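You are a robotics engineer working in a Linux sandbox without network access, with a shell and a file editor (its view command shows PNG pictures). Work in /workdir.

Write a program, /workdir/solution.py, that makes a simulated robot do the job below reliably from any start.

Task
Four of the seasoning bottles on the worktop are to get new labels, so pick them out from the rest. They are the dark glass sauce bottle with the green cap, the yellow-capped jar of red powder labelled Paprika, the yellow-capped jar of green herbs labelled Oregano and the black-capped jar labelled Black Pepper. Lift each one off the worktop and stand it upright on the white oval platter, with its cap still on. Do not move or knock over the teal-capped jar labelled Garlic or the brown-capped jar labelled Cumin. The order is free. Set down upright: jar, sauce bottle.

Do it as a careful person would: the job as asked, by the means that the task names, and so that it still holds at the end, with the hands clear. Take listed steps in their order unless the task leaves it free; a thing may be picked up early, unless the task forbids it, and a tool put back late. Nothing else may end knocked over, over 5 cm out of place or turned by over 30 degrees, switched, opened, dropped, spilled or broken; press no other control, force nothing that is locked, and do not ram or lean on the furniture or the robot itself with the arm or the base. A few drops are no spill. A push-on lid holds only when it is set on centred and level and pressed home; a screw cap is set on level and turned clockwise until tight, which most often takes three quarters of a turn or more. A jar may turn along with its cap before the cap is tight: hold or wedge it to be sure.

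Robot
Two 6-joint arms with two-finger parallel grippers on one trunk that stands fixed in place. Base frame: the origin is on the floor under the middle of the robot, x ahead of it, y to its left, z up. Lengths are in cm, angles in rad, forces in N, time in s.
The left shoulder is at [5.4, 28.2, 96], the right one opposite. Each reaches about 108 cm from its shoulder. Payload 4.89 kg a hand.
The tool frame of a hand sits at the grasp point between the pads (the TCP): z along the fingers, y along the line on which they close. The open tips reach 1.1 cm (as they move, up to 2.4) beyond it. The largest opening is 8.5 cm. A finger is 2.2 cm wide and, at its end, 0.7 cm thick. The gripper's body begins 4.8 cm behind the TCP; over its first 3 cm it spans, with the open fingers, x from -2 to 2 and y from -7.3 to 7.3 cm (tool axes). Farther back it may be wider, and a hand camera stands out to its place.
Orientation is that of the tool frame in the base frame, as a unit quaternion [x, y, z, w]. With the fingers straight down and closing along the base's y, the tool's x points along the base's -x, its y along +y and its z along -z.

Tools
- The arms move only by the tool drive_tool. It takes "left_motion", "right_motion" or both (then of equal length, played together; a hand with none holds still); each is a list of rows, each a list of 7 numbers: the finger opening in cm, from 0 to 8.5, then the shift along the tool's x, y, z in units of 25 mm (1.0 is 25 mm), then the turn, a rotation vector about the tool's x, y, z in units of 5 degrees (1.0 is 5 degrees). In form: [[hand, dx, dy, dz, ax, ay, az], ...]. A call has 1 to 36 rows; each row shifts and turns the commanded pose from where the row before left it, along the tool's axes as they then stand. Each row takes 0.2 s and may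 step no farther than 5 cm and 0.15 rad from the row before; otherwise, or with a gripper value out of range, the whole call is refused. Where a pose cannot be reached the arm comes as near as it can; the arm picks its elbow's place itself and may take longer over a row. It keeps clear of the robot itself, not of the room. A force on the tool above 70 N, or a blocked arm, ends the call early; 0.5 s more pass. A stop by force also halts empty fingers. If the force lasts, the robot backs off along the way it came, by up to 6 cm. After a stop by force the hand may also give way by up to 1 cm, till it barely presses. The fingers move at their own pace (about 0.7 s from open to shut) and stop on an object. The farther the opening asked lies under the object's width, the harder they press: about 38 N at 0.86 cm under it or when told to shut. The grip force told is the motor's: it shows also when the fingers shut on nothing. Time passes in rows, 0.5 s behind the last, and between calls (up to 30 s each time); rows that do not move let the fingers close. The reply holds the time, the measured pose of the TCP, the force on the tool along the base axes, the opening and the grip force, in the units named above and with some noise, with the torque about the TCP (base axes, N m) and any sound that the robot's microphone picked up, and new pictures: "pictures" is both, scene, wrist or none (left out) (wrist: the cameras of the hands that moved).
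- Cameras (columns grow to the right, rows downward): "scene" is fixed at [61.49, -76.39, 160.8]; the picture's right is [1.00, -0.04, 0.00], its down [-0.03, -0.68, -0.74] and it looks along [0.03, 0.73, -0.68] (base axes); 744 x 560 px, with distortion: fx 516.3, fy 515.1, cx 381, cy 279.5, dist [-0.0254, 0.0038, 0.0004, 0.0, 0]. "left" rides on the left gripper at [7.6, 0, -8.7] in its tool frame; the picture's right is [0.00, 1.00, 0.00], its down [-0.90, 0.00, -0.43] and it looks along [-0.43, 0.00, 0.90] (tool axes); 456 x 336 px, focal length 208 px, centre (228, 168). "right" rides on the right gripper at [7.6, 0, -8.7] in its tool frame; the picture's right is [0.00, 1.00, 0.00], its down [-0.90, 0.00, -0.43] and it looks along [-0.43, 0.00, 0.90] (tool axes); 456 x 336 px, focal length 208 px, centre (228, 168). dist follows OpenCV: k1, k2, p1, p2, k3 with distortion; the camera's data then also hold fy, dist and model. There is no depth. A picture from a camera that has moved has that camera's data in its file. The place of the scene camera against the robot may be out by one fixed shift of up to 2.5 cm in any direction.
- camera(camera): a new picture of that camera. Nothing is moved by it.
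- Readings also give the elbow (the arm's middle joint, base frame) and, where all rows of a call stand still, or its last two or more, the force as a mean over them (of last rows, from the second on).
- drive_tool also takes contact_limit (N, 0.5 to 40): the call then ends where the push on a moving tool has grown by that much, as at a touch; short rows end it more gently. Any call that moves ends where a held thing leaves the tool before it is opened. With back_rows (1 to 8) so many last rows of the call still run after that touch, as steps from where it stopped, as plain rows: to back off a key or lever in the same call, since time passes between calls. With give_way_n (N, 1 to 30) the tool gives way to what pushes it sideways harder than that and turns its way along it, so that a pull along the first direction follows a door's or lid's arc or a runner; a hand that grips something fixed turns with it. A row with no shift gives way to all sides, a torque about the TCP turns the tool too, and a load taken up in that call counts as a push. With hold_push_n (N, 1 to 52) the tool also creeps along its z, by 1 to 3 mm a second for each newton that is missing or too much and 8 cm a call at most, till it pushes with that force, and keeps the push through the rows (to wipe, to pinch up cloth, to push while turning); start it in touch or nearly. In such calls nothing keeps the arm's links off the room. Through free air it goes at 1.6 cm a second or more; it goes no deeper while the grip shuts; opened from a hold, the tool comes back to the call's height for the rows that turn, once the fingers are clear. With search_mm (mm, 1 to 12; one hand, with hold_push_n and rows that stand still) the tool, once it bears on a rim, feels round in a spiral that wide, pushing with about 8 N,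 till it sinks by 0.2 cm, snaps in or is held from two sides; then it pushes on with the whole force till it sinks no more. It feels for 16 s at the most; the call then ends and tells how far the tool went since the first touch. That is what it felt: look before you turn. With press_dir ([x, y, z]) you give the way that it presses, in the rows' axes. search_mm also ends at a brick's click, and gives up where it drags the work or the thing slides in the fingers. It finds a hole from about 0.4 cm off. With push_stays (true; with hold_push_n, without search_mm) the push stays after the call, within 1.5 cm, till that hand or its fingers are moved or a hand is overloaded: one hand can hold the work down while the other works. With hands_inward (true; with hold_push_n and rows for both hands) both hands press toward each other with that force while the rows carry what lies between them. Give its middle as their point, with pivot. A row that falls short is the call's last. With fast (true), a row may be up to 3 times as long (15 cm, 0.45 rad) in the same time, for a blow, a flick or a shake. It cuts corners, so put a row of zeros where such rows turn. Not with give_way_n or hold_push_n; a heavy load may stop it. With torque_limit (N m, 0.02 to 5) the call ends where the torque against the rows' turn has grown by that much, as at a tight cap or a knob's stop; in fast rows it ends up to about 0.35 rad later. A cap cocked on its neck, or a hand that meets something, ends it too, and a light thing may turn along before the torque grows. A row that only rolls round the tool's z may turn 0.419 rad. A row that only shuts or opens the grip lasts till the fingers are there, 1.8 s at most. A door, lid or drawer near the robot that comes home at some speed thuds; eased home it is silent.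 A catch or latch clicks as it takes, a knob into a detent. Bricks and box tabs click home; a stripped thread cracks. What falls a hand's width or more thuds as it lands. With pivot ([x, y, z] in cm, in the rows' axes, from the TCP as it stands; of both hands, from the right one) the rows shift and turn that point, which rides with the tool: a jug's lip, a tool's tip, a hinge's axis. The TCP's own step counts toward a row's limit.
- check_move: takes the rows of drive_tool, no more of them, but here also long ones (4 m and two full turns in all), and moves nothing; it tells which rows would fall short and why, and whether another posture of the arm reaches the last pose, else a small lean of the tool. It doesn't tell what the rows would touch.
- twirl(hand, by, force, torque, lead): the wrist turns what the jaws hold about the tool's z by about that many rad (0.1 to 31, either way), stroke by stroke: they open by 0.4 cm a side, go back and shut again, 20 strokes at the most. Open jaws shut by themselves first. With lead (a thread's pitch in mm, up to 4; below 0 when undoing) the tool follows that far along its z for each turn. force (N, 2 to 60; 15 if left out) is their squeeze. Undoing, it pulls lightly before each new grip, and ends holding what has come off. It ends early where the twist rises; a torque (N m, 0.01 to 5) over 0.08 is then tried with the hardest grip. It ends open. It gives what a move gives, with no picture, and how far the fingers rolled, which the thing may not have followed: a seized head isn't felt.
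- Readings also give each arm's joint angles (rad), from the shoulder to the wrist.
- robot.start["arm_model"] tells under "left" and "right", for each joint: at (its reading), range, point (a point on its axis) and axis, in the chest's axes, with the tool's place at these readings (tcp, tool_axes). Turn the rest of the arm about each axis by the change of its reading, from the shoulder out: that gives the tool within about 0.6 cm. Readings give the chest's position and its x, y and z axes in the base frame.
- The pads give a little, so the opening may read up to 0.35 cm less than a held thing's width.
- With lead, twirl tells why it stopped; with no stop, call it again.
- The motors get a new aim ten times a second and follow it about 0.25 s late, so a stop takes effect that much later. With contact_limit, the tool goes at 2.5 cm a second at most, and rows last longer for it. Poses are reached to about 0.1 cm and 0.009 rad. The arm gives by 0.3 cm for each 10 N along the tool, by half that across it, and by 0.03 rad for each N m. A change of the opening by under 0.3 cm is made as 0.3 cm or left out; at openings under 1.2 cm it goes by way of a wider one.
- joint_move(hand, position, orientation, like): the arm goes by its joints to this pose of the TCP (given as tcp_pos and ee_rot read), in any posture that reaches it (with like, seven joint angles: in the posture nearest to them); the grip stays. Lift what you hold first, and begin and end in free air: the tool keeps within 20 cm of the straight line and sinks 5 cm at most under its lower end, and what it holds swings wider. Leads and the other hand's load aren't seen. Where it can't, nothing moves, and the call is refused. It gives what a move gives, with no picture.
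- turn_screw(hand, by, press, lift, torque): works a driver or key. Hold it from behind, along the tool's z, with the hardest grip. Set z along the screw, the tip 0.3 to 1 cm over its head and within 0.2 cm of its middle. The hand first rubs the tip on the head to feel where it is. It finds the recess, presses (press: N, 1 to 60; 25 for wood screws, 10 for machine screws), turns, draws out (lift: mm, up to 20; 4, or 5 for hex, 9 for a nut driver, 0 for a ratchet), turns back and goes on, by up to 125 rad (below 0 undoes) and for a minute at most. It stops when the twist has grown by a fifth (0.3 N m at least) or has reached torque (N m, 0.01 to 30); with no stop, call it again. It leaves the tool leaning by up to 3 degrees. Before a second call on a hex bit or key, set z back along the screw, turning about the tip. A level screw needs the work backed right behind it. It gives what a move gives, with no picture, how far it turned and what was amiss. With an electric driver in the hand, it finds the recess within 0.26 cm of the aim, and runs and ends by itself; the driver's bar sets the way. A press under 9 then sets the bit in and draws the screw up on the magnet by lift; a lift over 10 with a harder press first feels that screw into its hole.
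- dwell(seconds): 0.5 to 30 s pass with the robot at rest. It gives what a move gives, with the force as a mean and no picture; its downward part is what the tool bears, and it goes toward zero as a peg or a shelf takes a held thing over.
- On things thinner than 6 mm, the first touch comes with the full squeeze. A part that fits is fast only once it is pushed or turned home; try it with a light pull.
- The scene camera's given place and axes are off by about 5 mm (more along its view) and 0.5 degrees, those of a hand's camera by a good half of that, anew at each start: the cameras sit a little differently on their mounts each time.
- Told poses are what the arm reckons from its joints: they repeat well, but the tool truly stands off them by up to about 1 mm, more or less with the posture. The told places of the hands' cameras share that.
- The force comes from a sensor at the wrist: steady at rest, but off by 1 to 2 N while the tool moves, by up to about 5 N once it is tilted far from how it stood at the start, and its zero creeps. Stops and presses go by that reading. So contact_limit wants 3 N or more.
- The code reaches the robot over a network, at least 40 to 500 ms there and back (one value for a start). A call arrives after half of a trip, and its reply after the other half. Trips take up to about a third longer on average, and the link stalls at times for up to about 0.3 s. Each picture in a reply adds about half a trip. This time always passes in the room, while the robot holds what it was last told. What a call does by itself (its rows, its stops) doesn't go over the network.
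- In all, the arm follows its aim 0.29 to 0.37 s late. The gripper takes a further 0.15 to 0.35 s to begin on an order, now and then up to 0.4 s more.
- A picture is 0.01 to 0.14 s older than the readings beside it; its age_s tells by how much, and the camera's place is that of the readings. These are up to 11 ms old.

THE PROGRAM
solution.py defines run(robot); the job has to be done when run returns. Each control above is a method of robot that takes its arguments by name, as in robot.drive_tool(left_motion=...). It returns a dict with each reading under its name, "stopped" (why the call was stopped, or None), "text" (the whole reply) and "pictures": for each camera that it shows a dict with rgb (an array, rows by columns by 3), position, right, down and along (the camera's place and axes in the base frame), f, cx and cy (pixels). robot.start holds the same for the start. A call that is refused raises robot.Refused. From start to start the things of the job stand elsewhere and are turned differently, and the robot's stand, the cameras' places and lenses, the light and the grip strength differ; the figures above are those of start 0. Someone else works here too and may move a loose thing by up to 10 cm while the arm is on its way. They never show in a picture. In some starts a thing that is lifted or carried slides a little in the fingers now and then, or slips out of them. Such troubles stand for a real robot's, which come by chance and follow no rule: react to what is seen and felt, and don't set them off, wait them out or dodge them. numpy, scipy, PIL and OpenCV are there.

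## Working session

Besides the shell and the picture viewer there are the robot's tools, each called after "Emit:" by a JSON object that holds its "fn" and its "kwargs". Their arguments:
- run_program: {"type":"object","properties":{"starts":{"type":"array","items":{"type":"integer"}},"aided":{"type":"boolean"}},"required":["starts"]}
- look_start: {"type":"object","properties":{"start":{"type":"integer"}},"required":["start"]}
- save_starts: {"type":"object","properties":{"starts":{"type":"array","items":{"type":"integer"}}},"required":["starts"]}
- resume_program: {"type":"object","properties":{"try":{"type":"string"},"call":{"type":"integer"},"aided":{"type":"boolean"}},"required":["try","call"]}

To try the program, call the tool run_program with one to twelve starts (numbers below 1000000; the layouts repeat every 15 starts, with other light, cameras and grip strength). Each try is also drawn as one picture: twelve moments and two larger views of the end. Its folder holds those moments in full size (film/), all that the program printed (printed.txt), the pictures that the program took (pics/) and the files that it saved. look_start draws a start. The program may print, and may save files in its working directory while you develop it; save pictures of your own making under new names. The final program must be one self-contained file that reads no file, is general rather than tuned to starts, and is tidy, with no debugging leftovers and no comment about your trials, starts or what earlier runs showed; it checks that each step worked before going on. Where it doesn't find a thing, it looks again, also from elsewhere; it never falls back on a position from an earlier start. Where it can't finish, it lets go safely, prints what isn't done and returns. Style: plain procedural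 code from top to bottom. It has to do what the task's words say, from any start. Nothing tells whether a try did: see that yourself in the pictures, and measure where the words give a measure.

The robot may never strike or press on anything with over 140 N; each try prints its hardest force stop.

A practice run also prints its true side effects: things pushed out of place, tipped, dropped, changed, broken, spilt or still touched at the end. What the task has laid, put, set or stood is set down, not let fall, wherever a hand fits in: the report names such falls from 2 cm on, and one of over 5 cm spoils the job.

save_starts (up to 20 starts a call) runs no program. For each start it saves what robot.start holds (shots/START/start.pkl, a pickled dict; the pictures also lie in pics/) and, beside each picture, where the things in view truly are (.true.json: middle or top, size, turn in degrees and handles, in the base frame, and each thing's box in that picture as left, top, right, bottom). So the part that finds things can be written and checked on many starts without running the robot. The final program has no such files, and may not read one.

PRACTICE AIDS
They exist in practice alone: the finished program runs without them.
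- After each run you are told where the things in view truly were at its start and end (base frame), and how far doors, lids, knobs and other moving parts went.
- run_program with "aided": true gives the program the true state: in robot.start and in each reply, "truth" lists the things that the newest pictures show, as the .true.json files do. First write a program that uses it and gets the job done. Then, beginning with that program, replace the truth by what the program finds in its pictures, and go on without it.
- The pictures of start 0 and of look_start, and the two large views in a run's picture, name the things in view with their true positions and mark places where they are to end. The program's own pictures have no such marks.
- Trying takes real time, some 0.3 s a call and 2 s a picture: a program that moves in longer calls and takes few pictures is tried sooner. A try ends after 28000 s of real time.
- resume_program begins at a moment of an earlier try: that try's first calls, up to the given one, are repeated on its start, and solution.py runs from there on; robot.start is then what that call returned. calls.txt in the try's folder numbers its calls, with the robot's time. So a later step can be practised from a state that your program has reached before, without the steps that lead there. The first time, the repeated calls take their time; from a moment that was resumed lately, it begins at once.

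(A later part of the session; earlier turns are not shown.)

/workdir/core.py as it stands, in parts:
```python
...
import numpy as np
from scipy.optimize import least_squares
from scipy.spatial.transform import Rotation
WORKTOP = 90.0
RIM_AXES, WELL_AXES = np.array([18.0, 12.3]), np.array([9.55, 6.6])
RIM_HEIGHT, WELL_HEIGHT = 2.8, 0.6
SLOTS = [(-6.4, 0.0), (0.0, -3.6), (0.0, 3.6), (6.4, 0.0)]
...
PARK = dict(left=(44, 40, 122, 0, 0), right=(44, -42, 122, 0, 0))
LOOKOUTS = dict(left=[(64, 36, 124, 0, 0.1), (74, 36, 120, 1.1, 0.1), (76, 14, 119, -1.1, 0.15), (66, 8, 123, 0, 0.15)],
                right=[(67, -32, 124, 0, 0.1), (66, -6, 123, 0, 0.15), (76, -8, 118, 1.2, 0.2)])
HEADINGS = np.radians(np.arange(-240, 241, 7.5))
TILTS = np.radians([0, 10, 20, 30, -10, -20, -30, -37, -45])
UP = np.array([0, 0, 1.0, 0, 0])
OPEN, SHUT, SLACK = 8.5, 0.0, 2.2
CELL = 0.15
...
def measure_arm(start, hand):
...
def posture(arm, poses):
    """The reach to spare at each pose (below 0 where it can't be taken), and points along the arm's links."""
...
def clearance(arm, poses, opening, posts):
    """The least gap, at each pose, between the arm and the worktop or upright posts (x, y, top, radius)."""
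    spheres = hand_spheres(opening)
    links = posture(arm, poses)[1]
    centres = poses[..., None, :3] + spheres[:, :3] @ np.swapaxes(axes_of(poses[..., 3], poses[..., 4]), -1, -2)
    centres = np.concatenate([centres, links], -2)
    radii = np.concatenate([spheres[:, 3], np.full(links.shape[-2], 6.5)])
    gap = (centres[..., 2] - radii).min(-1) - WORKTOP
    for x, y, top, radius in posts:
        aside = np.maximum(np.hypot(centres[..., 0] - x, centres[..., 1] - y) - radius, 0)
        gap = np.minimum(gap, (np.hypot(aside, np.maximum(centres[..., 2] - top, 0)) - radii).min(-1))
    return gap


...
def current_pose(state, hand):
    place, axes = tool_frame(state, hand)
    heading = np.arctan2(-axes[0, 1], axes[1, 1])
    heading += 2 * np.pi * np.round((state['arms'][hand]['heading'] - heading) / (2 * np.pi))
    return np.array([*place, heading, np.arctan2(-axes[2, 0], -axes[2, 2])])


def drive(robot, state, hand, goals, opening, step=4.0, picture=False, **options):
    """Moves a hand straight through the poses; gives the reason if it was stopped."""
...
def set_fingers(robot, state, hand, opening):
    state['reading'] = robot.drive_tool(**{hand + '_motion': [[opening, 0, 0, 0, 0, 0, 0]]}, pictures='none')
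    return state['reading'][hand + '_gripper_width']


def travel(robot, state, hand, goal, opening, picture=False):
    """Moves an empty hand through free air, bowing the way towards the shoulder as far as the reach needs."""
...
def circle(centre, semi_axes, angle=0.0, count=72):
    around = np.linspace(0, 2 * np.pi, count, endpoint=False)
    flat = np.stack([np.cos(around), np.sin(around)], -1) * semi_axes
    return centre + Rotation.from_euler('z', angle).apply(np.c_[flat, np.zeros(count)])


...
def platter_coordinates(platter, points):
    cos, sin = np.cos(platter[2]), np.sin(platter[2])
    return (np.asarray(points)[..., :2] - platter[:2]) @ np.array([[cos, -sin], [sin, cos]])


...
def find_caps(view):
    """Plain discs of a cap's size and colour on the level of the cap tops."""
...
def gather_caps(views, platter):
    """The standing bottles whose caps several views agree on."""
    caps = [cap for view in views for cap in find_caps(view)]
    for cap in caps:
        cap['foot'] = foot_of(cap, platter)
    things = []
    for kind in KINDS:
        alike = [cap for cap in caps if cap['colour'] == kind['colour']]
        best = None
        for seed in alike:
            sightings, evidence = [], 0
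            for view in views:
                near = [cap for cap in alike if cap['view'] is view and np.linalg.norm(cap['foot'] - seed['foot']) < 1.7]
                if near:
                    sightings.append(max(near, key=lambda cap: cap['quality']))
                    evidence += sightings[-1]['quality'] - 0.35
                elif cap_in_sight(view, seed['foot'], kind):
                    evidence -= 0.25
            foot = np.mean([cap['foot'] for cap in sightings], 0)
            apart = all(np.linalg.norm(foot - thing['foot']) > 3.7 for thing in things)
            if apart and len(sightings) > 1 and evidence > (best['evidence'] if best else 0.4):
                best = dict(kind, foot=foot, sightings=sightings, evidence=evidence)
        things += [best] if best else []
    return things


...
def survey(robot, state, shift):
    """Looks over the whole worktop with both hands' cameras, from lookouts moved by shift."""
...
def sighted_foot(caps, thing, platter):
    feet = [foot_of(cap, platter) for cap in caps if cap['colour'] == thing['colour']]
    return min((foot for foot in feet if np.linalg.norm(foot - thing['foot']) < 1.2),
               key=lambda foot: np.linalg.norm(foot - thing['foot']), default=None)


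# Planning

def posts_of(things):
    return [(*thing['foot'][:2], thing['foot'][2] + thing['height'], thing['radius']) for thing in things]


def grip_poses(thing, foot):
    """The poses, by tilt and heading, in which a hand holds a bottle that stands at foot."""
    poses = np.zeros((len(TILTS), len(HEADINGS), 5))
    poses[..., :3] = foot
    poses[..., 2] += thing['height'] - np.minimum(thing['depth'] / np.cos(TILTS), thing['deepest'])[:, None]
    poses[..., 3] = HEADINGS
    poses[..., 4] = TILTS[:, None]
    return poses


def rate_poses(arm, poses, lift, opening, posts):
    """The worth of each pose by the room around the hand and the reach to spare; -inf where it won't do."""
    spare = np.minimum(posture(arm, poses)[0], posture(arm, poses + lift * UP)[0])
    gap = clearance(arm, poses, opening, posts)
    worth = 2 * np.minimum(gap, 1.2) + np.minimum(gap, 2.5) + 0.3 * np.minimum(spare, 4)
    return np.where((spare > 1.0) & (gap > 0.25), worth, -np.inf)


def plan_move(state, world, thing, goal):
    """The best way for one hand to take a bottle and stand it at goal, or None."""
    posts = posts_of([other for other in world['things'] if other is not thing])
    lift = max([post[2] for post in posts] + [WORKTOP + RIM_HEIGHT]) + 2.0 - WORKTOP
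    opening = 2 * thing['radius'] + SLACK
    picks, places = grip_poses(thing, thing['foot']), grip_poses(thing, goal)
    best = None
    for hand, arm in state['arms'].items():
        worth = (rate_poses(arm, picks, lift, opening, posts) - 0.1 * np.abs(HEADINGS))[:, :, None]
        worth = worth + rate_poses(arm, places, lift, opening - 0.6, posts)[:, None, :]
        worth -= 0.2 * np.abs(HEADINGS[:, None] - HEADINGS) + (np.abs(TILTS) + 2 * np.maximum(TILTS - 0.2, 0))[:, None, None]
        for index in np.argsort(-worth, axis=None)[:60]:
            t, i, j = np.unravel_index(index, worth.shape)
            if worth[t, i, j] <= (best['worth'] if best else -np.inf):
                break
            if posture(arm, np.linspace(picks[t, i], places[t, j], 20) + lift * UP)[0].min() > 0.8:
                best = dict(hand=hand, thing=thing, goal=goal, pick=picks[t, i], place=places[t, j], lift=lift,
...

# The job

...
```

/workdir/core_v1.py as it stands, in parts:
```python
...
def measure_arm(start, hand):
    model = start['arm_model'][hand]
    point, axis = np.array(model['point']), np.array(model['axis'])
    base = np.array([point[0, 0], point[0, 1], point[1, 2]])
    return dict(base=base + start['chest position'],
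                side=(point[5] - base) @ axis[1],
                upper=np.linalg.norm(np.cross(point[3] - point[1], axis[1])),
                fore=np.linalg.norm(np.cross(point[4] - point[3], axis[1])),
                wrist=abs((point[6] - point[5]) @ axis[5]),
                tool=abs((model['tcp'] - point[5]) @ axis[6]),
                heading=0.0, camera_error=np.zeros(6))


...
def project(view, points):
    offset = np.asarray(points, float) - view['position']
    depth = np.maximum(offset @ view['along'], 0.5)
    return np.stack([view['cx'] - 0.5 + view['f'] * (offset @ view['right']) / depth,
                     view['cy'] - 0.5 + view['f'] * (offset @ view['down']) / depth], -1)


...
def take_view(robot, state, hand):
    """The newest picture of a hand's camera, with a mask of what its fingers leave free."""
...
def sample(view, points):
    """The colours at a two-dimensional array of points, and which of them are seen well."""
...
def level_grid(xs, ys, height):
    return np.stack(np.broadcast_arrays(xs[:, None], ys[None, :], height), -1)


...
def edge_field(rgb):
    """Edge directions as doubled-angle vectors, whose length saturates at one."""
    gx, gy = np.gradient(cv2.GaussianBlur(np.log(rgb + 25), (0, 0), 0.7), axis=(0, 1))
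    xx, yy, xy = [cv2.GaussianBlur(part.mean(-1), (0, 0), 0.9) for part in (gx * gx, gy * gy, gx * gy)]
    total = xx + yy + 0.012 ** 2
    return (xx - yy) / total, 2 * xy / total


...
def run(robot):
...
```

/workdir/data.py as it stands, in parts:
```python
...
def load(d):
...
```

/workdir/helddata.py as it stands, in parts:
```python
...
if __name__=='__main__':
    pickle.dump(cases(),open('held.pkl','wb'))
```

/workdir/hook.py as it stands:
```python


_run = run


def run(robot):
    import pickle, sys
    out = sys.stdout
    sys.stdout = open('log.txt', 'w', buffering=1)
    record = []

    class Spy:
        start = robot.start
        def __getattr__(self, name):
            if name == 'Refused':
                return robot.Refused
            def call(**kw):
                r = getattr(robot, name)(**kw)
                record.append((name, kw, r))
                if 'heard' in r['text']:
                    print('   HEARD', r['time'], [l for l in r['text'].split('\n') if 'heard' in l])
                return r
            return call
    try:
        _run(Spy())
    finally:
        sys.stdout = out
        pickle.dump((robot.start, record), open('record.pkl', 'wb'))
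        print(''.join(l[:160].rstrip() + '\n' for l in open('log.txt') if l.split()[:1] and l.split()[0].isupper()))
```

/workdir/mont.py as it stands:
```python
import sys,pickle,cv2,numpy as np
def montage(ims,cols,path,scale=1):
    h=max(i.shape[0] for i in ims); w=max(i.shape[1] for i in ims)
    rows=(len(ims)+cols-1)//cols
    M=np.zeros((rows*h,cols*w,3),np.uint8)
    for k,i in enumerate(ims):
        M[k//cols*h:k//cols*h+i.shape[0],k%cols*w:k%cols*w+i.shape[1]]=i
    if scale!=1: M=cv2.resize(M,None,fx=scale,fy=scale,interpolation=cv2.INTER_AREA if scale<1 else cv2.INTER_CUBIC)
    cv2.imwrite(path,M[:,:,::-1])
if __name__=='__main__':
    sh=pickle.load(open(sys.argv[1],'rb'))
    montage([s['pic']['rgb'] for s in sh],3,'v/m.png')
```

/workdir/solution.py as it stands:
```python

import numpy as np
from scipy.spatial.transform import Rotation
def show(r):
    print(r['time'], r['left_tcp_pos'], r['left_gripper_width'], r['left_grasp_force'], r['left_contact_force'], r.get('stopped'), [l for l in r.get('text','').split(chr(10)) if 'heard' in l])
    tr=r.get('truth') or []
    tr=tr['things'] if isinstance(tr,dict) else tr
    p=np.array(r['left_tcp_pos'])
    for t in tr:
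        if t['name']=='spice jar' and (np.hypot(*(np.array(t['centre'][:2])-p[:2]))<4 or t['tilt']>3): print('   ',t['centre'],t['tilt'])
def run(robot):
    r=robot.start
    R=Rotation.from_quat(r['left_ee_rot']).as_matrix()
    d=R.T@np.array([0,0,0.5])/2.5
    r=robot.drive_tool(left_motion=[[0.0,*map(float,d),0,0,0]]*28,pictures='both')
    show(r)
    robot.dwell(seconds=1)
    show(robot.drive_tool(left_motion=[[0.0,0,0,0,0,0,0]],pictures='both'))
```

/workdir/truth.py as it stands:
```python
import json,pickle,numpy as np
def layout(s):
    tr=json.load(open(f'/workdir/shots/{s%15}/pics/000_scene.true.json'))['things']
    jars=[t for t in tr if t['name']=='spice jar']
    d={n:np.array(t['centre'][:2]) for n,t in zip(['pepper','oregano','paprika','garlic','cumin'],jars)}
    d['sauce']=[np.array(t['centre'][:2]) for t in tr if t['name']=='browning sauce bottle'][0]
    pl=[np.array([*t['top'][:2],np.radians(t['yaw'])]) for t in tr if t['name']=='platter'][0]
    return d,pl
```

```bash
cd /workdir && cat > slidetest2.py <<'E'
import pickle,numpy as np,cv2
import core_v1 as C
from mont import montage
PROF={1.95:[(5.0,2.15),(7.6,2.15),(8.4,1.85),(8.5,1.95),(10.3,1.95),(10.3,0.0)],1.4:[(5.0,2.35),(7.8,2.35),(10.6,1.3),(11.2,1.4),(12.9,1.4),(12.9,0)]}
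def surface(kind):
    prof=np.array(PROF[kind['cap']]); L=np.r_[0,np.cumsum(np.linalg.norm(np.diff(prof,axis=0),axis=1))]
    u=np.arange(0,L[-1]-0.5,0.06)
    z,r=np.interp(u,L,prof[:,0]),np.interp(u,L,prof[:,1])
    dz,dr=np.gradient(z),np.gradient(r)
    a=np.linspace(0,2*np.pi,90,endpoint=False)
    rad=np.stack([np.cos(a),np.sin(a),0*a],-1)
    P=r[:,None,None]*rad+z[:,None,None]*np.array([0,0,1.])
    N=dz[:,None,None]*rad-dr[:,None,None]*np.array([0,0,1.])
    return P,N/np.linalg.norm(N,axis=-1,keepdims=True)
def slide(ref,now,kind,along):
    P,N=surface(kind)
    def look(v,field,s):
        c,si=np.cos(v['pose'][3]),np.sin(v['pose'][3]); R=np.array([[c,-si,0],[si,c,0],[0,0,1]])
        Q=v['pose'][:3]+(P-[0,0,along+s])@R.T
        ray=v['position']-Q; ray/=np.linalg.norm(ray,axis=-1,keepdims=True)
        facing=np.clip(((N@R.T)*ray).sum(-1),0,1)
        m=C.project(v,Q).astype(np.float32)
        return cv2.remap(field,m,None,cv2.INTER_LINEAR),facing,m
    F=[np.stack(C.edge_field(v['rgb'].astype(np.float32)),-1) for v in (ref,now)]
    a,wa,m=look(ref,F[0],0)
    # hide the body where the cap covers it
    cap=cv2.convexHull(m[P[...,2]>kind['height']-1.5].reshape(-1,2)); mask=np.zeros(ref['rgb'].shape[:2],np.uint8); cv2.fillConvexPoly(mask,cap.round().astype(np.int32),1)
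    hidden=(cv2.remap(mask,m,None,cv2.INTER_NEAREST)>0)&(P[...,2]<kind['height']-1.9)
    w=(wa*~hidden)[...,None]
    S=np.arange(-0.5,5.1,0.1); sc=[]
    for s in S:
        b,wb,_=look(now,F[1],s)
        sc.append((w*a*b).sum()/np.sqrt((w*a*a).sum()*(w*b*b).sum()))
    sc=np.array(sc); k=sc.argmax()
    return S[k],sc[k],sc[np.abs(S-S[k])>0.7].max()
if __name__=='__main__':
    cs=pickle.load(open('held.pkl','rb'))
    for c in cs:
        r=slide(*c['views'],c['kind'],c['along'])
        print(c['run'][5:],c['colour'],c['tilt'],c['slide'],'| %.1f %.2f %.2f'%r, 'BAD' if abs(r[0]-c['slide'])>0.35 else '')
    a=[c for c in cs if c['run'].endswith('18') and c['colour']=='black'][0]; b=[c for c in cs if c['run'].endswith('25') and c['colour']=='black'][0]
    for k in (0,1): print(slide(a['views'][0],b['views'][k],a['kind'],a['along']))
E
python3 slidetest2.py
```

```text
tart12 yellow 0.0 0.11 | -0.0 0.79 0.38 
tart12 black -10.0 -0.04 | -0.1 0.70 0.41 
tart12 green 30.0 0.0 | -0.0 0.46 0.25 
tart12 yellow -30.0 0.03 | 0.1 0.70 0.61 
tart13 black -37.0 -0.08 | -0.0 0.67 0.43 
tart13 yellow 30.0 -0.03 | -0.0 0.61 0.30 
tart13 yellow 20.0 0.06 | -0.0 0.80 0.47 
tart13 green -30.0 0.04 | 0.1 0.77 0.63 
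tart14 black -20.0 0.07 | -0.0 0.74 0.56 
tart14 yellow 0.0 0.07 | -0.0 0.87 0.41 
tart14 yellow 10.0 0.03 | -0.0 0.73 0.28 
tart14 green 10.0 0.02 | -0.0 0.64 0.20 
tart15 yellow -45.0 0.06 | 0.1 0.64 0.50 
tart15 black 20.0 0.06 | -0.0 0.58 0.31 
tart15 yellow -45.0 0.01 | 0.1 0.76 0.67 
tart15 green -45.0 0.05 | 0.2 0.75 0.66 
tart16 yellow -37.0 0.21 | -0.0 0.70 0.69 
tart16 green -20.0 0.17 | -0.0 0.64 0.28 
tart16 black 10.0 0.04 | -0.0 0.82 0.28 
tart16 yellow -20.0 -0.0 | -0.0 0.85 0.66 
tart17 black 10.0 0.03 | -0.0 0.78 0.35 
tart17 yellow -20.0 0.01 | -0.0 0.73 0.55 
tart17 green 20.0 0.08 | -0.0 0.59 0.17 
tart17 yellow -30.0 -0.0 | -0.0 0.80 0.72 
tart18 yellow -10.0 0.0 | -0.0 0.74 0.46 
tart18 green 10.0 0.03 | -0.1 0.79 0.17 
tart18 yellow -30.0 0.03 | 0.1 0.72 0.68 
tart18 black -30.0 0.01 | -0.0 0.78 0.65 
tart19 black -37.0 0.05 | -0.1 0.52 0.41 
tart19 yellow -20.0 0.07 | -0.0 0.66 0.47 
tart19 green 30.0 -0.01 | -0.0 0.54 0.20 
tart19 yellow -45.0 -0.02 | 0.1 0.84 0.68 
tart20 black -20.0 0.1 | 0.1 0.69 0.54 
tart20 yellow -45.0 0.01 | 0.7 0.71 0.63 BAD
tart20 green 20.0 0.06 | -0.0 0.59 0.24 
tart20 yellow -30.0 0.01 | -0.0 0.87 0.73 
tart21 yellow -20.0 0.06 | -0.0 0.79 0.61 
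tart21 black -37.0 0.03 | -0.3 0.60 0.50 
tart21 yellow -45.0 -0.02 | 0.6 0.67 0.65 BAD
tart21 green -30.0 0.0 | -0.1 0.60 0.48 
tart22 green 0.0 0.06 | -0.0 0.75 0.22 
tart22 yellow 10.0 0.06 | -0.0 0.64 0.33 
tart22 yellow 10.0 0.08 | -0.0 0.82 0.38 
tart22 black -20.0 0.05 | -0.0 0.70 0.55 
tart23 yellow -30.0 0.07 | -0.0 0.65 0.50 
tart23 green -45.0 0.04 | 0.4 0.69 0.61 BAD
tart23 yellow -45.0 0.55 | 0.2 0.86 0.77 BAD
tart24 yellow 0.0 0.6 | 0.5 0.74 0.36 
tart24 green -20.0 -0.02 | 0.1 0.71 0.50 
tart24 black -37.0 0.0 | -0.1 0.64 0.58 
tart25 yellow 10.0 0.06 | -0.0 0.80 0.33 
tart25 yellow 0.0 -0.04 | -0.0 0.83 0.43 
tart25 green 10.0 0.02 | 0.1 0.57 0.18 
tart25 black -30.0 4.42 | 0.1 0.51 0.39 BAD
tart26 black 0.0 0.03 | -0.0 0.67 0.38 
tart26 yellow 20.0 0.08 | -0.0 0.70 0.34 
tart26 yellow -30.0 0.01 | -0.0 0.55 0.53 
tart26 green -37.0 0.1 | 0.1 0.65 0.48 
(np.float64(4.999999999999999), np.float64(0.45988386688780236), np.float64(0.41437305557701853))
(np.float64(4.999999999999999), np.float64(0.4426679183188583), np.float64(0.4017770345236489))
```

```bash
cd /workdir && cat > surveys.py <<'E'
import pickle,glob,os,numpy as np
def surveys(C,d):
    """Lists of views, one for each survey in a recorded run."""
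    start,rec=pickle.load(open(d+'/record.pkl','rb'))
    out=[];cur=[]
    for n,kw,r in rec:
        if n!='drive_tool' or not r.get('pictures'): continue
        h='left' if 'left_motion' in kw else 'right'
        if h not in r['pictures']: continue
        look=r[h+'_tcp_pos'][2]>116.5 and r[h+'_gripper_width']>8.3
        if look:
            st=dict(reading=r,arms={h:dict(camera_error=np.zeros(6),heading=0)})
            v=C.take_view(None,st,h); v['truth']=r.get('truth')
            if cur and cur[-1]['hand']=='right' and h=='left': out.append(cur); cur=[]
            cur.append(v)
        elif cur: out.append(cur); cur=[]
    if cur: out.append(cur)
    return start,out
E
cat > baretest.py <<'E'
import numpy as np,cv2,glob,warnings
warnings.simplefilter('ignore')
import core_v1 as C
from surveys import surveys
from mont import montage
ims=[]
for d in sorted(glob.glob('runs/00[56]*')):
    start,S=surveys(C,d)
    grid=C.level_grid(np.arange(45,105,.5),np.arange(-60,65,.5),90.)
    sh=[]
    for v in S[0]:
        rgb,free=C.sample(v,grid); sh.append(np.where(free[...,None]>0,rgb,np.nan))
    m=np.nanmin(np.array(sh).max(-1),0)
    print(d,np.nanpercentile(m[40:80,90:170],[10,50,75]).round())
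    ims.append(np.concatenate([np.nan_to_num(np.nanmedian(sh,0)).astype(np.uint8),np.repeat(np.nan_to_num(m*2,nan=255).clip(0,255).astype(np.uint8)[...,None],3,-1)],0)[::-1,::-1])
montage(ims,5,'v/bare.png',1.2)
E
python3 baretest.py
```

```text
runs/005_start12 [18. 31. 37.]
runs/005_start13 [ 26.  36. 194.]
runs/005_start14 [21. 31. 36.]
runs/006_start15 [24. 30. 34.]
runs/006_start16 [ 24.  38. 205.]
runs/006_start17 [17. 29. 35.]
runs/006_start18 [17. 31. 37.]
runs/006_start19 [21. 31. 37.]
runs/006_start20 [23. 31. 36.]
runs/006_start21 [23. 31. 37.]
runs/006_start22 [20. 28. 34.]
runs/006_start23 [19. 30. 35.]
runs/006_start24 [20. 36. 44.]
runs/006_start25 [19. 31. 36.]
runs/006_start26 [17. 28. 34.]
```

View /workdir/v/bare.png

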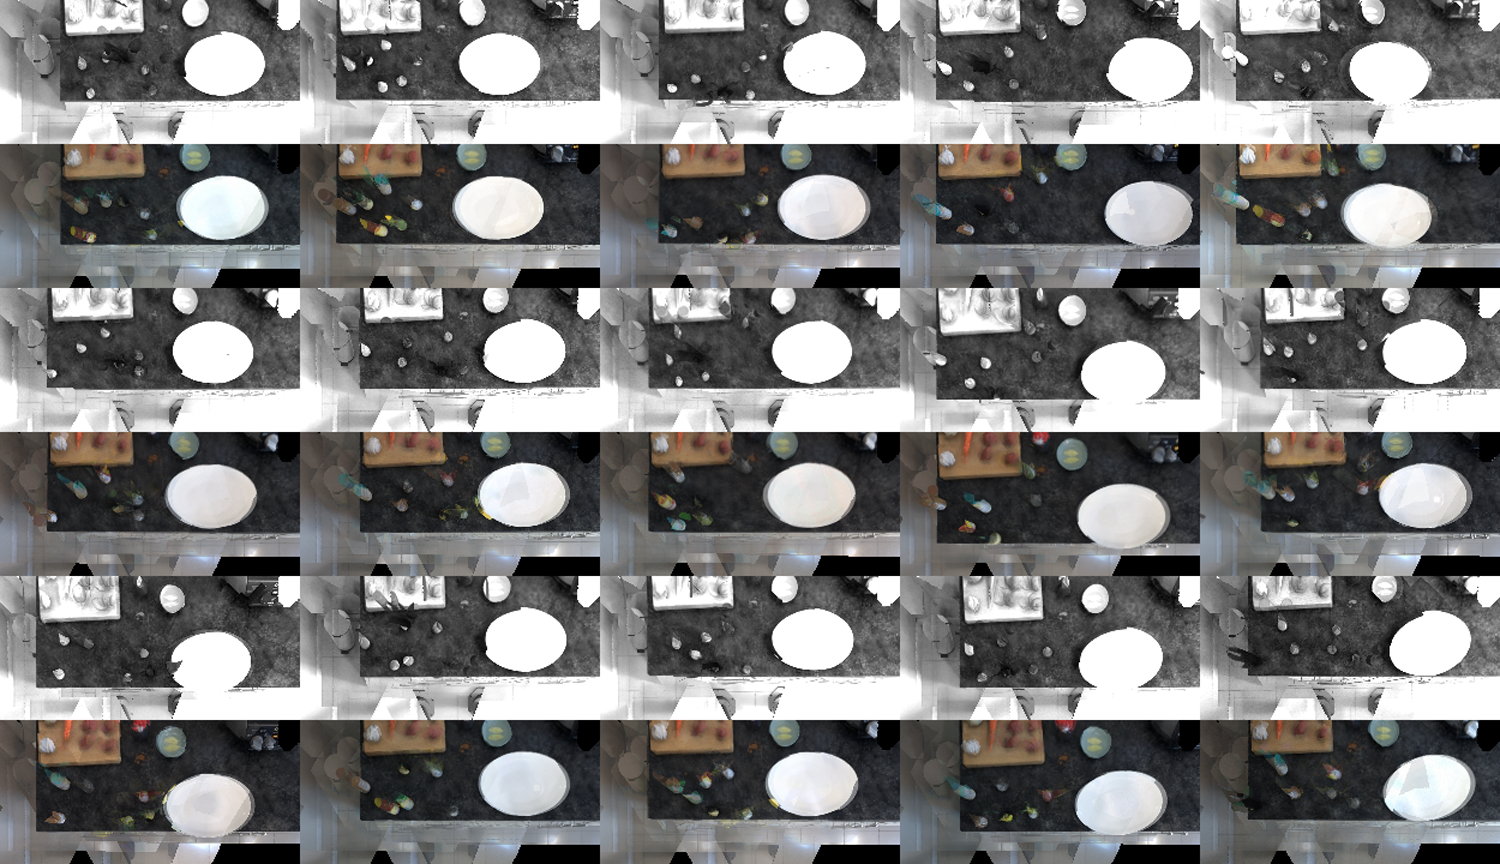

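```bash
cd /workdir && python3 - <<'E'
s=open('core_v1.py').read()

s=s.replace('''LOOKOUTS = dict(left=[(64, 36, 124, 0, 0.1), (74, 36, 120, 1.1, 0.1), (76, 14, 119, -1.1, 0.15), (66, 8, 123, 0, 0.15)],
                right=[(67, -32, 124, 0, 0.1), (66, -6, 123, 0, 0.15), (76, -8, 118, 1.2, 0.2)])
''','''LOOKOUTS = dict(left=[(64, 36, 124, 0, 0.1), (74, 36, 120, 1.1, 0.1), (76, 14, 119, -1.1, 0.15), (66, 8, 123, 0, 0.15)],
                right=[(67, -36, 124, 0, 0.1), (75, -28, 119, -1.1, 0.15), (74, -20, 120, 1.1, 0.1),
                       (76, -4, 118, 1.2, 0.2), (66, -10, 123, 0, 0.15)])
''')
s=s.replace('''UP = np.array''','''LEANS = np.radians([45, 55, 65, 77, 90, 105, 120, 135])
UP = np.array''')
s=s.replace('''    gap = (centres[..., 2] - radii).min(-1) - WORKTOP
''','''    fingertips = np.concatenate([spheres[:, 2] > -0.5, np.zeros(links.shape[-2])])
    gap = (centres[..., 2] - radii + 2 * fingertips).min(-1) - WORKTOP
''')
s=s.replace('''best = dict(kind, foot=foot, sightings''','''best = dict(kind, foot=foot, bearing=None, sightings''')
a=s.index('# Planning'); b=s.index('# The job')
s=s[:a]+'''# Planning

def posts_of(thing):
    """Upright posts (x, y, top, radius) that cover a bottle."""
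    if thing['bearing'] is None:
        return [(*thing['foot'][:2], thing['foot'][2] + thing['height'], thing['radius'])]
    spine = thing['foot'] + np.outer(np.linspace(1, thing['height'] - 1, 6), level_direction(thing['bearing']))
    return [(x, y, z + thing['radius'], thing['radius']) for x, y, z in spine]


def level_direction(bearing):
    return np.array([np.cos(bearing), np.sin(bearing), 0.0])


def obstacles(world, thing):
    rim = circle(np.array([*world['platter'][:2], WORKTOP + RIM_HEIGHT]), RIM_AXES - 1, world['platter'][2], 40)
    return [post for other in world['things'] if other is not thing for post in posts_of(other)] + [(*spot, 1.3) for spot in rim]


def grips_for(thing):
    """Ways to hold a bottle: the fingers' lean against its axis, and the grasp point along and off that axis."""
    if thing['bearing'] is None:
        return np.array([(lean, thing['height'] - min(thing['depth'] / np.cos(lean), thing['deepest']), 0) for lean in TILTS])
    return np.array([(side * lean, along, 2.9 - thing['radius']) for side in (-1, 1) for lean in LEANS for along in (6.2, 4.6, 3.0)])


def grip_poses(grips, foot, bearing):
    """The hand's poses, by grip and heading, for a bottle that stands at foot or, with a bearing, lies there."""
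    lean, along, off = grips.T[..., None]
    side = np.where(lean < 0, -1, 1)
    if bearing is None:
        heading, tilt, ahead, up = HEADINGS, lean, -side * off, along
    else:
        heading = (bearing + np.pi * (side < 0)) % (2 * np.pi) - [0, 2 * np.pi]
        tilt, ahead, up = lean - side * np.pi / 2, side * along, off
    place = foot[0] + ahead * np.cos(heading), foot[1] + ahead * np.sin(heading), foot[2] + up
    return np.stack(np.broadcast_arrays(*place, heading, tilt), -1)


def at_height(poses, height):
    raised = np.array(poses, float)
    raised[..., 2] = height
    return raised


def rate_poses(arm, poses, height, opening, posts):
    """The worth of each pose by the room around the hand, the reach to spare and the tilt; -inf where it won't do."""
    spare = np.minimum(posture(arm, poses)[0], posture(arm, at_height(poses, height))[0])
    gap = clearance(arm, poses, opening, posts)
    worth = 2 * np.minimum(gap, 1.2) + np.minimum(gap, 2.5) + 0.3 * np.minimum(spare, 4)
    worth -= np.abs(poses[..., 4]) / 2 + np.maximum(poses[..., 4] - 0.2, 0)
    return np.where((spare > 1.0) & (gap > 0.25), worth, -np.inf)


def plan_move(state, world, thing, goal, bearing=None):
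    """The best way for one hand to take a bottle and stand it at goal or, with a bearing, lay it there; or None."""
    posts, grips = obstacles(world, thing), grips_for(thing)
    heights = max(post[2] for post in posts) + HEADROOM + np.maximum(grips[:, 1:2], 6)
    opening = 2 * thing['radius'] + SLACK
    picks, places = grip_poses(grips, thing['foot'], thing['bearing']), grip_poses(grips, goal, bearing)
    best = None
    for hand, arm in state['arms'].items():
        worth = (rate_poses(arm, picks, heights, opening, posts) - 0.1 * np.abs(picks[..., 3]))[:, :, None]
        worth = worth + rate_poses(arm, places, heights, opening - 0.6, posts)[:, None, :]
        worth -= 0.2 * np.abs(picks[:, :, None, 3] - places[:, None, :, 3]) + 0.3 * np.maximum(5 - grips[:, 1, None, None], 0)
        for index in np.argsort(-worth, axis=None)[:60]:
            g, i, j = np.unravel_index(index, worth.shape)
            if worth[g, i, j] <= (best['worth'] if best else -np.inf):
                break
            if posture(arm, at_height(np.linspace(picks[g, i], places[g, j], 20), heights[g]))[0].min() > 0.8:
                best = dict(hand=hand, thing=thing, goal=goal, bearing=bearing, pick=picks[g, i], place=places[g, j],
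                            height=heights[g, 0], opening=opening, worth=worth[g, i, j])
    return best


def slot_place(platter, slot):
    long = level_direction(platter[2] % np.pi)[:2]
    return np.array([*(platter[:2] + slot[0] * long + slot[1] * np.array([-long[1], long[0]])), WORKTOP + WELL_HEIGHT])


def free_spots(world, thing, room):
    """Places on the bare, dark worktop with that much room all round, the roomiest and nearest first."""
    grid = level_grid(np.arange(50.0, 100), np.arange(-50.0, 50), WORKTOP)
    shade = np.min([np.where(free > 0, rgb.max(-1), 255) for rgb, free in (sample(view, grid) for view in world['views'])], 0)
    gap = distance_transform_edt(np.pad(median_filter(shade, 3) < 2 * np.percentile(shade, 25), 1))[1:-1, 1:-1] - 0.5
    for x, y, _, radius in obstacles(world, thing):
        gap = np.minimum(gap, np.hypot(grid[..., 0] - x, grid[..., 1] - y) - radius)
    worth = np.minimum(gap, 10) - 0.2 * np.hypot(grid[..., 0] - 66, 0.5 * grid[..., 1])
    spots = []
    for spot in grid[gap > room][np.argsort(-worth[gap > room])]:
        if all(np.linalg.norm(spot - other) > 4 for other in spots):
            spots.append(spot)
    return spots[:6]


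def is_placed(world, thing):
    inside = np.linalg.norm(platter_coordinates(world['platter'], thing['foot']) / (WELL_AXES - 1.0)) < 1
    return inside and thing['bearing'] is None


def choose_plan(state, world):
    pending = [thing for thing in world['things'] if thing['wanted'] and not is_placed(world, thing) and thing['bearing'] is None]
    for slot in SLOTS:
        goal = slot_place(world['platter'], slot)
        if all(np.linalg.norm(goal - thing['foot']) > 5.5 for thing in world['things']):
            plans = [plan for plan in (plan_move(state, world, thing, goal) for thing in pending) if plan]
            if plans:
                return max(plans, key=lambda plan: plan['worth'] - 0.15 * plan['pick'][1])
    return None


'''+s[b:]
s=s.replace("from scipy.optimize","from scipy.ndimage import distance_transform_edt, median_filter\nfrom scipy.optimize")
s=s.replace("OPEN, SHUT, SLACK = 8.5, 0.0, 2.2","OPEN, SHUT, SLACK, HEADROOM = 8.5, 0.0, 2.2, 3.6")
open('core.py','w').write(s)
E
cat > plantest2.py <<'E'
import pickle,time,sys,numpy as np
import core as C
from truth import layout
def setup(s):
    st=pickle.load(open(f'shots/{s}/start.pkl','rb'))
    state=dict(arms={h:C.measure_arm(st,h) for h in C.PARK})
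    lay,pl=layout(s)
    things=[dict(k,foot=np.array([*lay[n],90.]),bearing=None,id=n) for k,n in zip(C.KINDS,['sauce','paprika','oregano','garlic','cumin','pepper'])]
    return state,dict(platter=pl,things=things)
if __name__=='__main__':
  for hr in map(float,sys.argv[1:]):
    C.HEADROOM=hr
    for s in range(15):
        state,w=setup(s); t0=time.time(); out=[]
        while (p:=C.choose_plan(state,w)):
            arm=state['arms'][p['hand']]; posts=C.obstacles(w,p['thing'])
            out.append('%s %s %d g%.1f/%.1f'%(p['thing']['id'][:3],p['hand'][0],round(np.degrees(p['pick'][4])),C.clearance(arm,p['pick'],p['opening'],posts),C.clearance(arm,p['place'],p['opening']-.6,posts)))
            p['thing']['foot']=p['goal']
        print(hr,s,len(out),' | '.join(out),'%.1fs'%(time.time()-t0))
E
python3 plantest2.py 2 3.6
```

```text
2.0 0 4 ore r -45 g5.9/5.0 | pep r 20 g6.7/2.8 | pap r -45 g2.2/1.8 | sau l -45 g1.3/0.8 1.6s
2.0 1 4 ore l -37 g3.2/4.4 | sau r -20 g3.3/2.5 | pep l 10 g2.2/2.3 | pap l -20 g6.1/2.1 1.5s
2.0 2 4 pep r 10 g2.4/5.6 | ore r -20 g2.4/1.9 | sau r 20 g8.1/2.3 | pap l -30 g2.4/1.6 1.6s
2.0 3 4 ore r -10 g2.7/5.5 | sau r 10 g7.1/2.9 | pap r -30 g6.5/1.8 | pep l -30 g0.6/1.0 1.6s
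2.0 4 4 pep r -37 g6.3/5.2 | ore r -20 g3.2/1.9 | sau l 30 g3.2/2.0 | pap l -45 g2.6/1.7 1.5s
2.0 5 4 pep r -20 g5.2/5.4 | ore r -45 g5.9/2.9 | sau r 20 g4.9/2.2 | pap l -30 g3.9/2.1 1.4s
2.0 6 4 pap r -20 g3.0/5.4 | pep r -37 g6.3/2.1 | ore l -45 g2.9/1.5 | sau r -30 g6.0/2.2 1.6s
2.0 7 4 sau r 0 g2.7/6.1 | pap r 10 g3.0/2.6 | ore r 10 g6.9/2.5 | pep l -20 g2.5/2.4 1.5s
2.0 8 4 pep r 0 g7.1/6.0 | ore r -30 g5.0/2.2 | sau l -45 g3.1/1.4 | pap l -45 g2.7/1.3 1.4s
2.0 9 4 ore r 0 g4.5/6.0 | sau r -20 g5.2/2.7 | pep l -37 g2.8/1.6 | pap l 30 g1.6/1.8 1.6s
2.0 10 4 pap r 10 g2.9/6.0 | ore r 0 g3.0/2.8 | sau r 10 g2.9/2.5 | pep l -30 g3.0/1.9 1.5s
2.0 11 4 pep r 0 g2.7/5.9 | ore r 20 g4.1/2.7 | pap r -30 g6.5/2.0 | sau l -37 g8.2/1.9 1.5s
2.0 12 4 ore r 0 g4.4/6.0 | pep r -10 g2.7/2.8 | sau r 30 g2.5/2.0 | pap r -30 g6.5/2.0 1.5s
2.0 13 4 pep r -37 g3.1/5.2 | ore r 30 g2.4/1.4 | pap l 20 g5.4/2.3 | sau l -30 g2.0/2.2 1.5s
2.0 14 4 pep r -20 g2.4/5.5 | pap r 0 g3.7/2.7 | ore r 10 g4.9/2.5 | sau r 10 g4.6/2.7 1.5s
3.6 0 4 ore r -45 g5.9/5.0 | pep r -30 g6.5/2.6 | pap r -45 g2.2/1.8 | sau l -45 g1.3/0.8 1.4s
3.6 1 4 ore l -37 g3.2/4.4 | sau r -20 g3.3/2.5 | pep l 10 g2.2/2.3 | pap l -20 g6.1/2.1 1.5s
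3.6 2 4 pep r 10 g2.4/5.6 | ore r -20 g2.4/1.9 | sau r 20 g8.1/2.3 | pap l -30 g2.0/1.2 1.5s
3.6 3 4 ore r 10 g2.6/5.5 | sau r 10 g7.1/2.9 | pap r -30 g6.5/1.8 | pep l -30 g0.6/0.9 1.5s
3.6 4 4 pep r -45 g5.2/5.1 | ore r -20 g3.2/1.9 | sau l -37 g3.5/1.5 | pap l -45 g2.6/1.7 1.5s
3.6 5 4 pep r -20 g5.6/5.4 | ore r -45 g5.9/2.9 | sau r 20 g5.7/2.2 | pap l -30 g3.9/2.1 1.5s
3.6 6 4 pap r -20 g3.0/5.4 | pep r -37 g6.3/1.7 | ore l -45 g2.9/1.5 | sau r -30 g6.0/2.2 1.5s
3.6 7 4 sau r 0 g2.7/6.1 | pap r 10 g4.2/2.6 | ore r 10 g6.9/2.5 | pep l -20 g2.5/2.4 1.5s
3.6 8 4 pep r 0 g7.1/6.0 | ore r -30 g5.0/2.2 | sau l -45 g3.1/1.4 | pap l -45 g2.7/1.3 1.5s
3.6 9 4 ore r 0 g4.5/6.0 | sau r -20 g5.2/2.7 | pep l -37 g2.8/1.6 | pap l 30 g1.6/1.4 1.5s
3.6 10 4 pap r 10 g2.9/6.0 | ore r -10 g2.9/2.8 | sau r 20 g2.6/2.3 | pep l -30 g3.0/1.9 1.5s
3.6 11 4 pep r 0 g2.7/5.9 | ore r 20 g3.6/2.7 | pap r -30 g6.5/2.0 | sau l -45 g8.1/1.7 1.5s
3.6 12 4 ore r 0 g4.4/6.0 | pep r -10 g2.7/2.8 | sau r 30 g2.5/2.0 | pap r -30 g6.5/2.0 1.5s
3.6 13 4 pep r -37 g2.6/5.2 | ore r 30 g2.4/1.1 | pap l 20 g5.4/2.3 | sau l -30 g2.0/2.2 1.5s
3.6 14 4 pep r -30 g2.6/5.5 | pap r 0 g3.7/2.7 | ore r -20 g3.8/2.3 | sau r 10 g5.6/2.7 1.5s
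```

```bash
cd /workdir && python3 - <<'E'
s=open('core.py').read()
s=s.replace("+ 0.3 * np.maximum(5 - grips[:, 1, None, None], 0)","+ off_balance[:, None, None]")
s=s.replace("    best = None\n    for hand, arm in state['arms'].items():","    off_balance = 0.3 * np.abs(grips[:, 1] - 4.6) * (thing['bearing'] is not None)\n    best = None\n    for hand, arm in state['arms'].items():")
b=s.index('# The job')
s=s[:b]+'''# The job

def grip_width(state, plan):
    """The opening of the fingers, or 0 if the bottle has left them."""
    width, stopped = state['reading'][plan['hand'] + '_gripper_width'], state['reading']['stopped'] or ''
    return 0 if 'left the tool' in stopped or width < 2 * plan['thing']['cap'] - 0.6 else width


def holds_body(state, plan):
    return -0.26 < grip_width(state, plan) - 2 * plan['thing']['radius'] < 0.3


def let_go(robot, state, plan):
    """Opens the fingers and withdraws straight up."""
    hand, opening = plan['hand'], plan['opening'] - 0.6
    set_fingers(robot, state, hand, opening)
    drive(robot, state, hand, [at_height(current_pose(state, hand), plan['height'])], opening, step=2.5, picture=True)


def lower(robot, state, plan, pose):
    """Lowers the held bottle at pose; tells whether it came to rest there."""
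    hand = plan['hand']
    drive(robot, state, hand, [at_height(pose, plan['height'])], SHUT, step=3.0)
    if grip_width(state, plan):
        drive(robot, state, hand, [pose + 1.5 * UP], SHUT, step=0.6, contact_limit=5)
    touched = grip_width(state, plan) and drive(robot, state, hand, [pose - 1.5 * UP], SHUT, step=0.25, contact_limit=4)
    print('   set down', np.round(current_pose(state, hand) - pose, 2), grip_width(state, plan), bool(touched))
    return bool(touched and grip_width(state, plan) and current_pose(state, hand)[2] < pose[2] + 5.5)


def take_bottle(robot, state, world, plan):
    """Grips a bottle and lifts it clear; gives what went wrong, or None."""
    hand, thing, opening, pick = plan['hand'], plan['thing'], plan['opening'], plan['pick']
    if travel(robot, state, hand, at_height(pick, plan['height']), opening, picture=True):
        return 'the hand was stopped on its way'
    if thing['bearing'] is None:
        foot = sighted_foot(find_caps(take_view(robot, state, hand)), thing, world['platter'])
        if foot is None:
            return 'it is not where it was'
        print('   hover correction', np.round(foot - thing['foot'], 2))
        pick[:2] += (foot - thing['foot'])[:2]
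    stopped = drive(robot, state, hand, [at_height(pick, plan['height'] - 6)], opening, step=2.5)
    if stopped or drive(robot, state, hand, [pick], opening, step=0.5, contact_limit=6):
        return 'the fingers met something'
    set_fingers(robot, state, hand, SHUT)
    print('   width', grip_width(state, plan))
    if not holds_body(state, plan):
        return 'the grip missed'
    if drive(robot, state, hand, [at_height(pick, plan['height'])], SHUT, step=0.6, contact_limit=9) or not holds_body(state, plan):
        print('LIFT', state['reading']['stopped'], np.round(current_pose(state, hand) - pick, 1), state['reading'][hand + '_gripper_width'])
        return 'it slipped in the fingers'
    return None


def move_bottle(robot, state, world, plan):
    """Carries out a plan; gives what went wrong, or None."""
    trouble = take_bottle(robot, state, world, plan)
    if not trouble:
        drive(robot, state, plan['hand'], [at_height(plan['place'], plan['height'])], SHUT, step=3.0, picture=True)
        if not (grip_width(state, plan) and lower(robot, state, plan, plan['place'])):
            trouble = 'it did not come to rest'
    let_go(robot, state, plan)
    plan['thing'].update(foot=plan['goal'], bearing=plan['bearing'])
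    return trouble
'''
open('core.py','w').write(s)
E
cat > lay_main.py <<'E'


def run(robot):
    global grips_for
    state = dict(reading=robot.start, arms={hand: measure_arm(robot.start, hand) for hand in PARK})
    rng = np.random.default_rng(int(robot.start['pictures']['scene']['rgb'].sum()))
    world = survey(robot, state, 0)
    normal = grips_for
    order = [[t for t in world['things'] if t['colour'] == c][-rng.integers(2) if c == 'yellow' else 0] for c in ('black', 'green', 'yellow')]
    laid = []
    for thing in order:
        grips_for = lambda t: np.array([(s * np.radians(45), 5.5, 2.9 - t['radius']) for s in (-1, 1)])
        plan = None
        spots = free_spots(world, thing, thing['height'] / 2 + 1.0)
        for _ in range(40):
            if not spots:
                break
            bearing = rng.uniform(-np.pi, np.pi)
            goal = spots[rng.integers(len(spots))] + [0, 0, thing['radius']] - thing['height'] / 2 * level_direction(bearing)
            plan = plan_move(state, world, thing, goal, bearing)
            if plan:
                break
        grips_for = normal
        if not plan:
            print('NOLAY', thing['colour'], len(spots))
            continue
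        print('LAY', thing['colour'], plan['hand'], np.round(goal, 1), round(np.degrees(bearing)), np.degrees(plan['pick'][3:]).round(), np.degrees(plan['place'][3:]).round(), move_bottle(robot, state, world, plan))
        laid.append(thing)
    survey(robot, state, 0)
    for hand in PARK:
        travel(robot, state, hand, PARK[hand], OPEN)
E
cat core.py lay_main.py hook.py > solution.py
```

```text
(no output)
```

Emit:
{"fn": "run_program", "kwargs": {"starts": [0,1,2], "aided": true}}

```text
start 0: the program ran to its end; ended at 167 s after 50 calls; force stops 0; side effects: spice paprika tipped; spice pepper tipped; picture: runs/010_start0/film.png
truly, at the start (base frame, cm): spice jar middle [69.7, 17.4, 95.0], turned 173.0 degrees; platter top [74.6, -37.1, 90.6], turned 89.0 degrees; spice jar middle [90.1, 5.7, 95.0], turned 27.0 degrees; browning sauce bottle middle [77.0, 29.6, 96.3], turned 180.0 degrees; spice jar middle [82.8, 19.3, 95.0], turned 98.0 degrees; spice jar middle [75.4, 45.0, 95.0], turned -44.0 degrees; spice jar middle [68.7, 35.8, 95.0], turned 94.0 degrees; lid middle [68.7, 35.8, 99.4], turned 94.0 degrees; lid middle [69.7, 17.4, 99.4], turned 173.0 degrees; bottle cap middle [77.0, 29.6, 102.1], turned 180.0 degrees; lid middle [75.4, 45.0, 99.4], turned -44.0 degrees; lid middle [82.8, 19.3, 99.4], turned 98.0 degrees
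truly, at the end (base frame, cm): spice jar middle [71.8, -9.0, 92.2], turned -146.0 degrees; platter top [74.6, -37.1, 90.6], turned 89.0 degrees; spice jar middle [90.1, 5.7, 95.0], turned 27.0 degrees; browning sauce bottle middle [77.0, 29.6, 96.3], turned 180.0 degrees; spice jar middle [70.3, 4.4, 92.2], turned -118.0 degrees; spice jar middle [75.4, 45.0, 95.0], turned -44.0 degrees; spice jar middle [68.7, 35.8, 95.0], turned 94.0 degrees; lid middle [68.7, 35.8, 99.4], turned 94.0 degrees; lid middle [75.4, 45.0, 99.4], turned -44.0 degrees; bottle cap middle [77.0, 29.6, 102.1], turned 180.0 degrees; serving platter middle [74.6, -37.1, 91.4], turned 89.0 degrees
truly, parts that move: heat dial turns from -60 (shut) to 60 (open) degrees: -60 at the start, -60 to -60 on the way, -60 at the end; dial turns from 0 (shut) to 355 (open) degrees: 0 at the start, 0 to 0 on the way, 0 at the end; top drawer unit drawer slides from 0 (shut) to 475 (open) mm: 0 at the start, 0 to 0 on the way, 0 at the end
LAY black right [69.1 -4.7 92.2] -56 [-22.  45.] [-56. -45.] None
LAY green left [68.6 18.5 92.4] 58 [53. 45.] [ 58. -45.] it is not where it was
LAY yellow left [74.5  1.6 92.2] 152 [-112.  -45.] [-28.  45.] None

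start 1: the program ran to its end; ended at 148 s after 49 calls; force stops 0; side effects: spice paprika tipped; spice pepper tipped; browning/cap on the floor; browning broken; spilled 85 ml or g; browning/cap was pushed out of place; picture: runs/010_start1/film.png
truly, at the start (base frame, cm): spice jar middle [79.6, 14.0, 95.0], turned 12.0 degrees; platter top [73.6, -12.5, 90.6], turned -95.0 degrees; spice jar middle [93.3, 9.2, 95.0], turned 169.0 degrees; browning sauce bottle middle [66.1, 20.4, 96.3], turned 51.0 degrees; spice jar middle [72.3, 31.9, 95.0], turned -172.0 degrees; spice jar middle [79.3, 46.5, 95.0], turned 108.0 degrees; spice jar middle [76.4, 21.0, 95.0], turned -94.0 degrees; bottle cap middle [66.1, 20.4, 102.1], turned 51.0 degrees; lid middle [72.3, 31.9, 99.4], turned -171.0 degrees; lid middle [76.4, 21.0, 99.4], turned -93.0 degrees; lid middle [79.3, 46.5, 99.4], turned 108.0 degrees; serving platter middle [73.6, -12.5, 91.4], turned -95.0 degrees; lid middle [79.6, 14.0, 99.4], turned 12.0 degrees
truly, at the end (base frame, cm): spice jar middle [73.2, -41.6, 92.2], turned 167.0 degrees; platter top [73.6, -12.5, 90.6], turned -95.0 degrees; spice jar middle [93.3, 9.2, 95.0], turned 169.0 degrees; browning sauce bottle middle [808.6, -144.6, -5993.9], turned 47.0 degrees; spice jar middle [69.1, 17.2, 92.1], turned 176.0 degrees; spice jar middle [79.3, 46.5, 95.0], turned 108.0 degrees; spice jar middle [76.4, 21.0, 95.0], turned -94.0 degrees; lid middle [79.3, 46.5, 99.4], turned 108.0 degrees; lid middle [74.2, -37.3, 92.2], turned 167.0 degrees; lid middle [76.4, 21.0, 99.4], turned -93.0 degrees
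truly, parts that move: dial turns from 0 (shut) to 355 (open) degrees: 0 at the start, 0 to 0 on the way, 0 at the end; heat dial turns from -60 (shut) to 60 (open) degrees: -60 at the start, -60 to -60 on the way, -60 at the end; timer key slides from 0 (shut) to 2 (open) mm: -0 at the start, -0 to -0 on the way, -0 at the end; clear key slides from 0 (shut) to 2 (open) mm: -0 at the start, -0 to -0 on the way, -0 at the end; top drawer unit drawer slides from 0 (shut) to 475 (open) mm: 0 at the start, 0 to 0 on the way, 0 at the end; second drawer unit drawer slides from 0 (shut) to 475 (open) mm: 0 at the start, 0 to 0 on the way, 0 at the end
LAY black right [ 70.8 -46.   92.2] 77 [38. 45.] [ 77. -45.] None
LAY green right [ 88.6 -46.4  92.4] 96 [82. 45.] [ 96. -45.] it is not where it was
   HEARD 107.5 ['heard: crash, thud']
   HEARD 109.3 ['heard: thud']
LAY yellow left [69.3 22.1 92.2] -94 [-90.  45.] [-94. -45.] None

start 2: the program ran to its end; ended at 203 s after 58 calls; force stops 0; side effects: browning tipped; spice pepper tipped; spice oregano tipped; picture: runs/010_start2/film.png
truly, at the start (base frame, cm): spice jar middle [70.1, 7.0, 95.0], turned -151.0 degrees; platter top [77.0, -22.0, 90.6], turned -90.0 degrees; spice jar middle [76.6, 7.5, 95.0], turned -83.0 degrees; browning sauce bottle middle [72.8, 15.3, 96.3], turned -87.0 degrees; spice jar middle [85.3, 20.9, 95.0], turned -109.0 degrees; spice jar middle [79.0, 30.5, 95.0], turned 132.0 degrees; spice jar middle [68.5, 42.5, 95.0], turned 60.0 degrees; lid middle [68.5, 42.5, 99.4], turned 60.0 degrees; lid middle [79.0, 30.5, 99.4], turned 132.0 degrees; bottle cap middle [72.8, 15.3, 102.1], turned -87.0 degrees; lid middle [85.3, 20.9, 99.4], turned -109.0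 degrees; lid middle [70.1, 7.0, 99.4], turned -151.0 degrees; lid middle [76.6, 7.5, 99.4], turned -83.0 degrees; serving platter middle [77.0, -22.0, 91.4], turned -90.0 degrees; garlic bulb middle [96.0, 38.5, 94.8], turned -90.0 degrees; red potato middle [97.8, 23.2, 93.9], turned -61.0 degrees
truly, at the end (base frame, cm): spice jar middle [69.1, 3.3, 92.2], turned 115.0 degrees; platter top [77.0, -22.0, 90.6], turned -90.0 degrees; spice jar middle [68.8, 29.5, 92.2], turned 133.0 degrees; browning sauce bottle middle [70.1, 14.3, 92.3], turned 79.0 degrees; spice jar middle [85.3, 20.9, 95.0], turned -109.0 degrees; spice jar middle [79.0, 30.5, 95.0], turned 132.0 degrees; spice jar middle [68.5, 42.5, 95.0], turned 60.0 degrees; lid middle [68.5, 42.5, 99.4], turned 60.0 degrees; lid middle [65.6, 26.5, 92.2], turned 133.0 degrees; lid middle [79.0, 30.5, 99.4], turned 132.0 degrees; bottle cap middle [64.4, 15.3, 92.3], turned 79.0 degrees
truly, parts that move: heat dial turns from -60 (shut) to 60 (open) degrees: -60 at the start, -60 to -60 on the way, -60 at the end; timer key slides from 0 (shut) to 2 (open) mm: -0 at the start, -0 to -0 on the way, -0 at the end; clear key slides from 0 (shut) to 2 (open) mm: -0 at the start, -0 to -0 on the way, -0 at the end; top drawer unit drawer slides from 0 (shut) to 475 (open) mm: 0 at the start, 0 to 0 on the way, 0 at the end; dial turns from 0 (shut) to 355 (open) degrees: 0 at the start, 0 to 0 on the way, 0 at the end
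LAY black left [73.7  5.1 92.2] -156 [22. 45.] [-156.  -45.] None
LAY green left [76.3 13.8 92.4] 169 [ 98. -45.] [-11.  45.] None
LAY yellow left [72.8 32.5 92.2] -137 [60. 45.] [-137.  -45.] None
```

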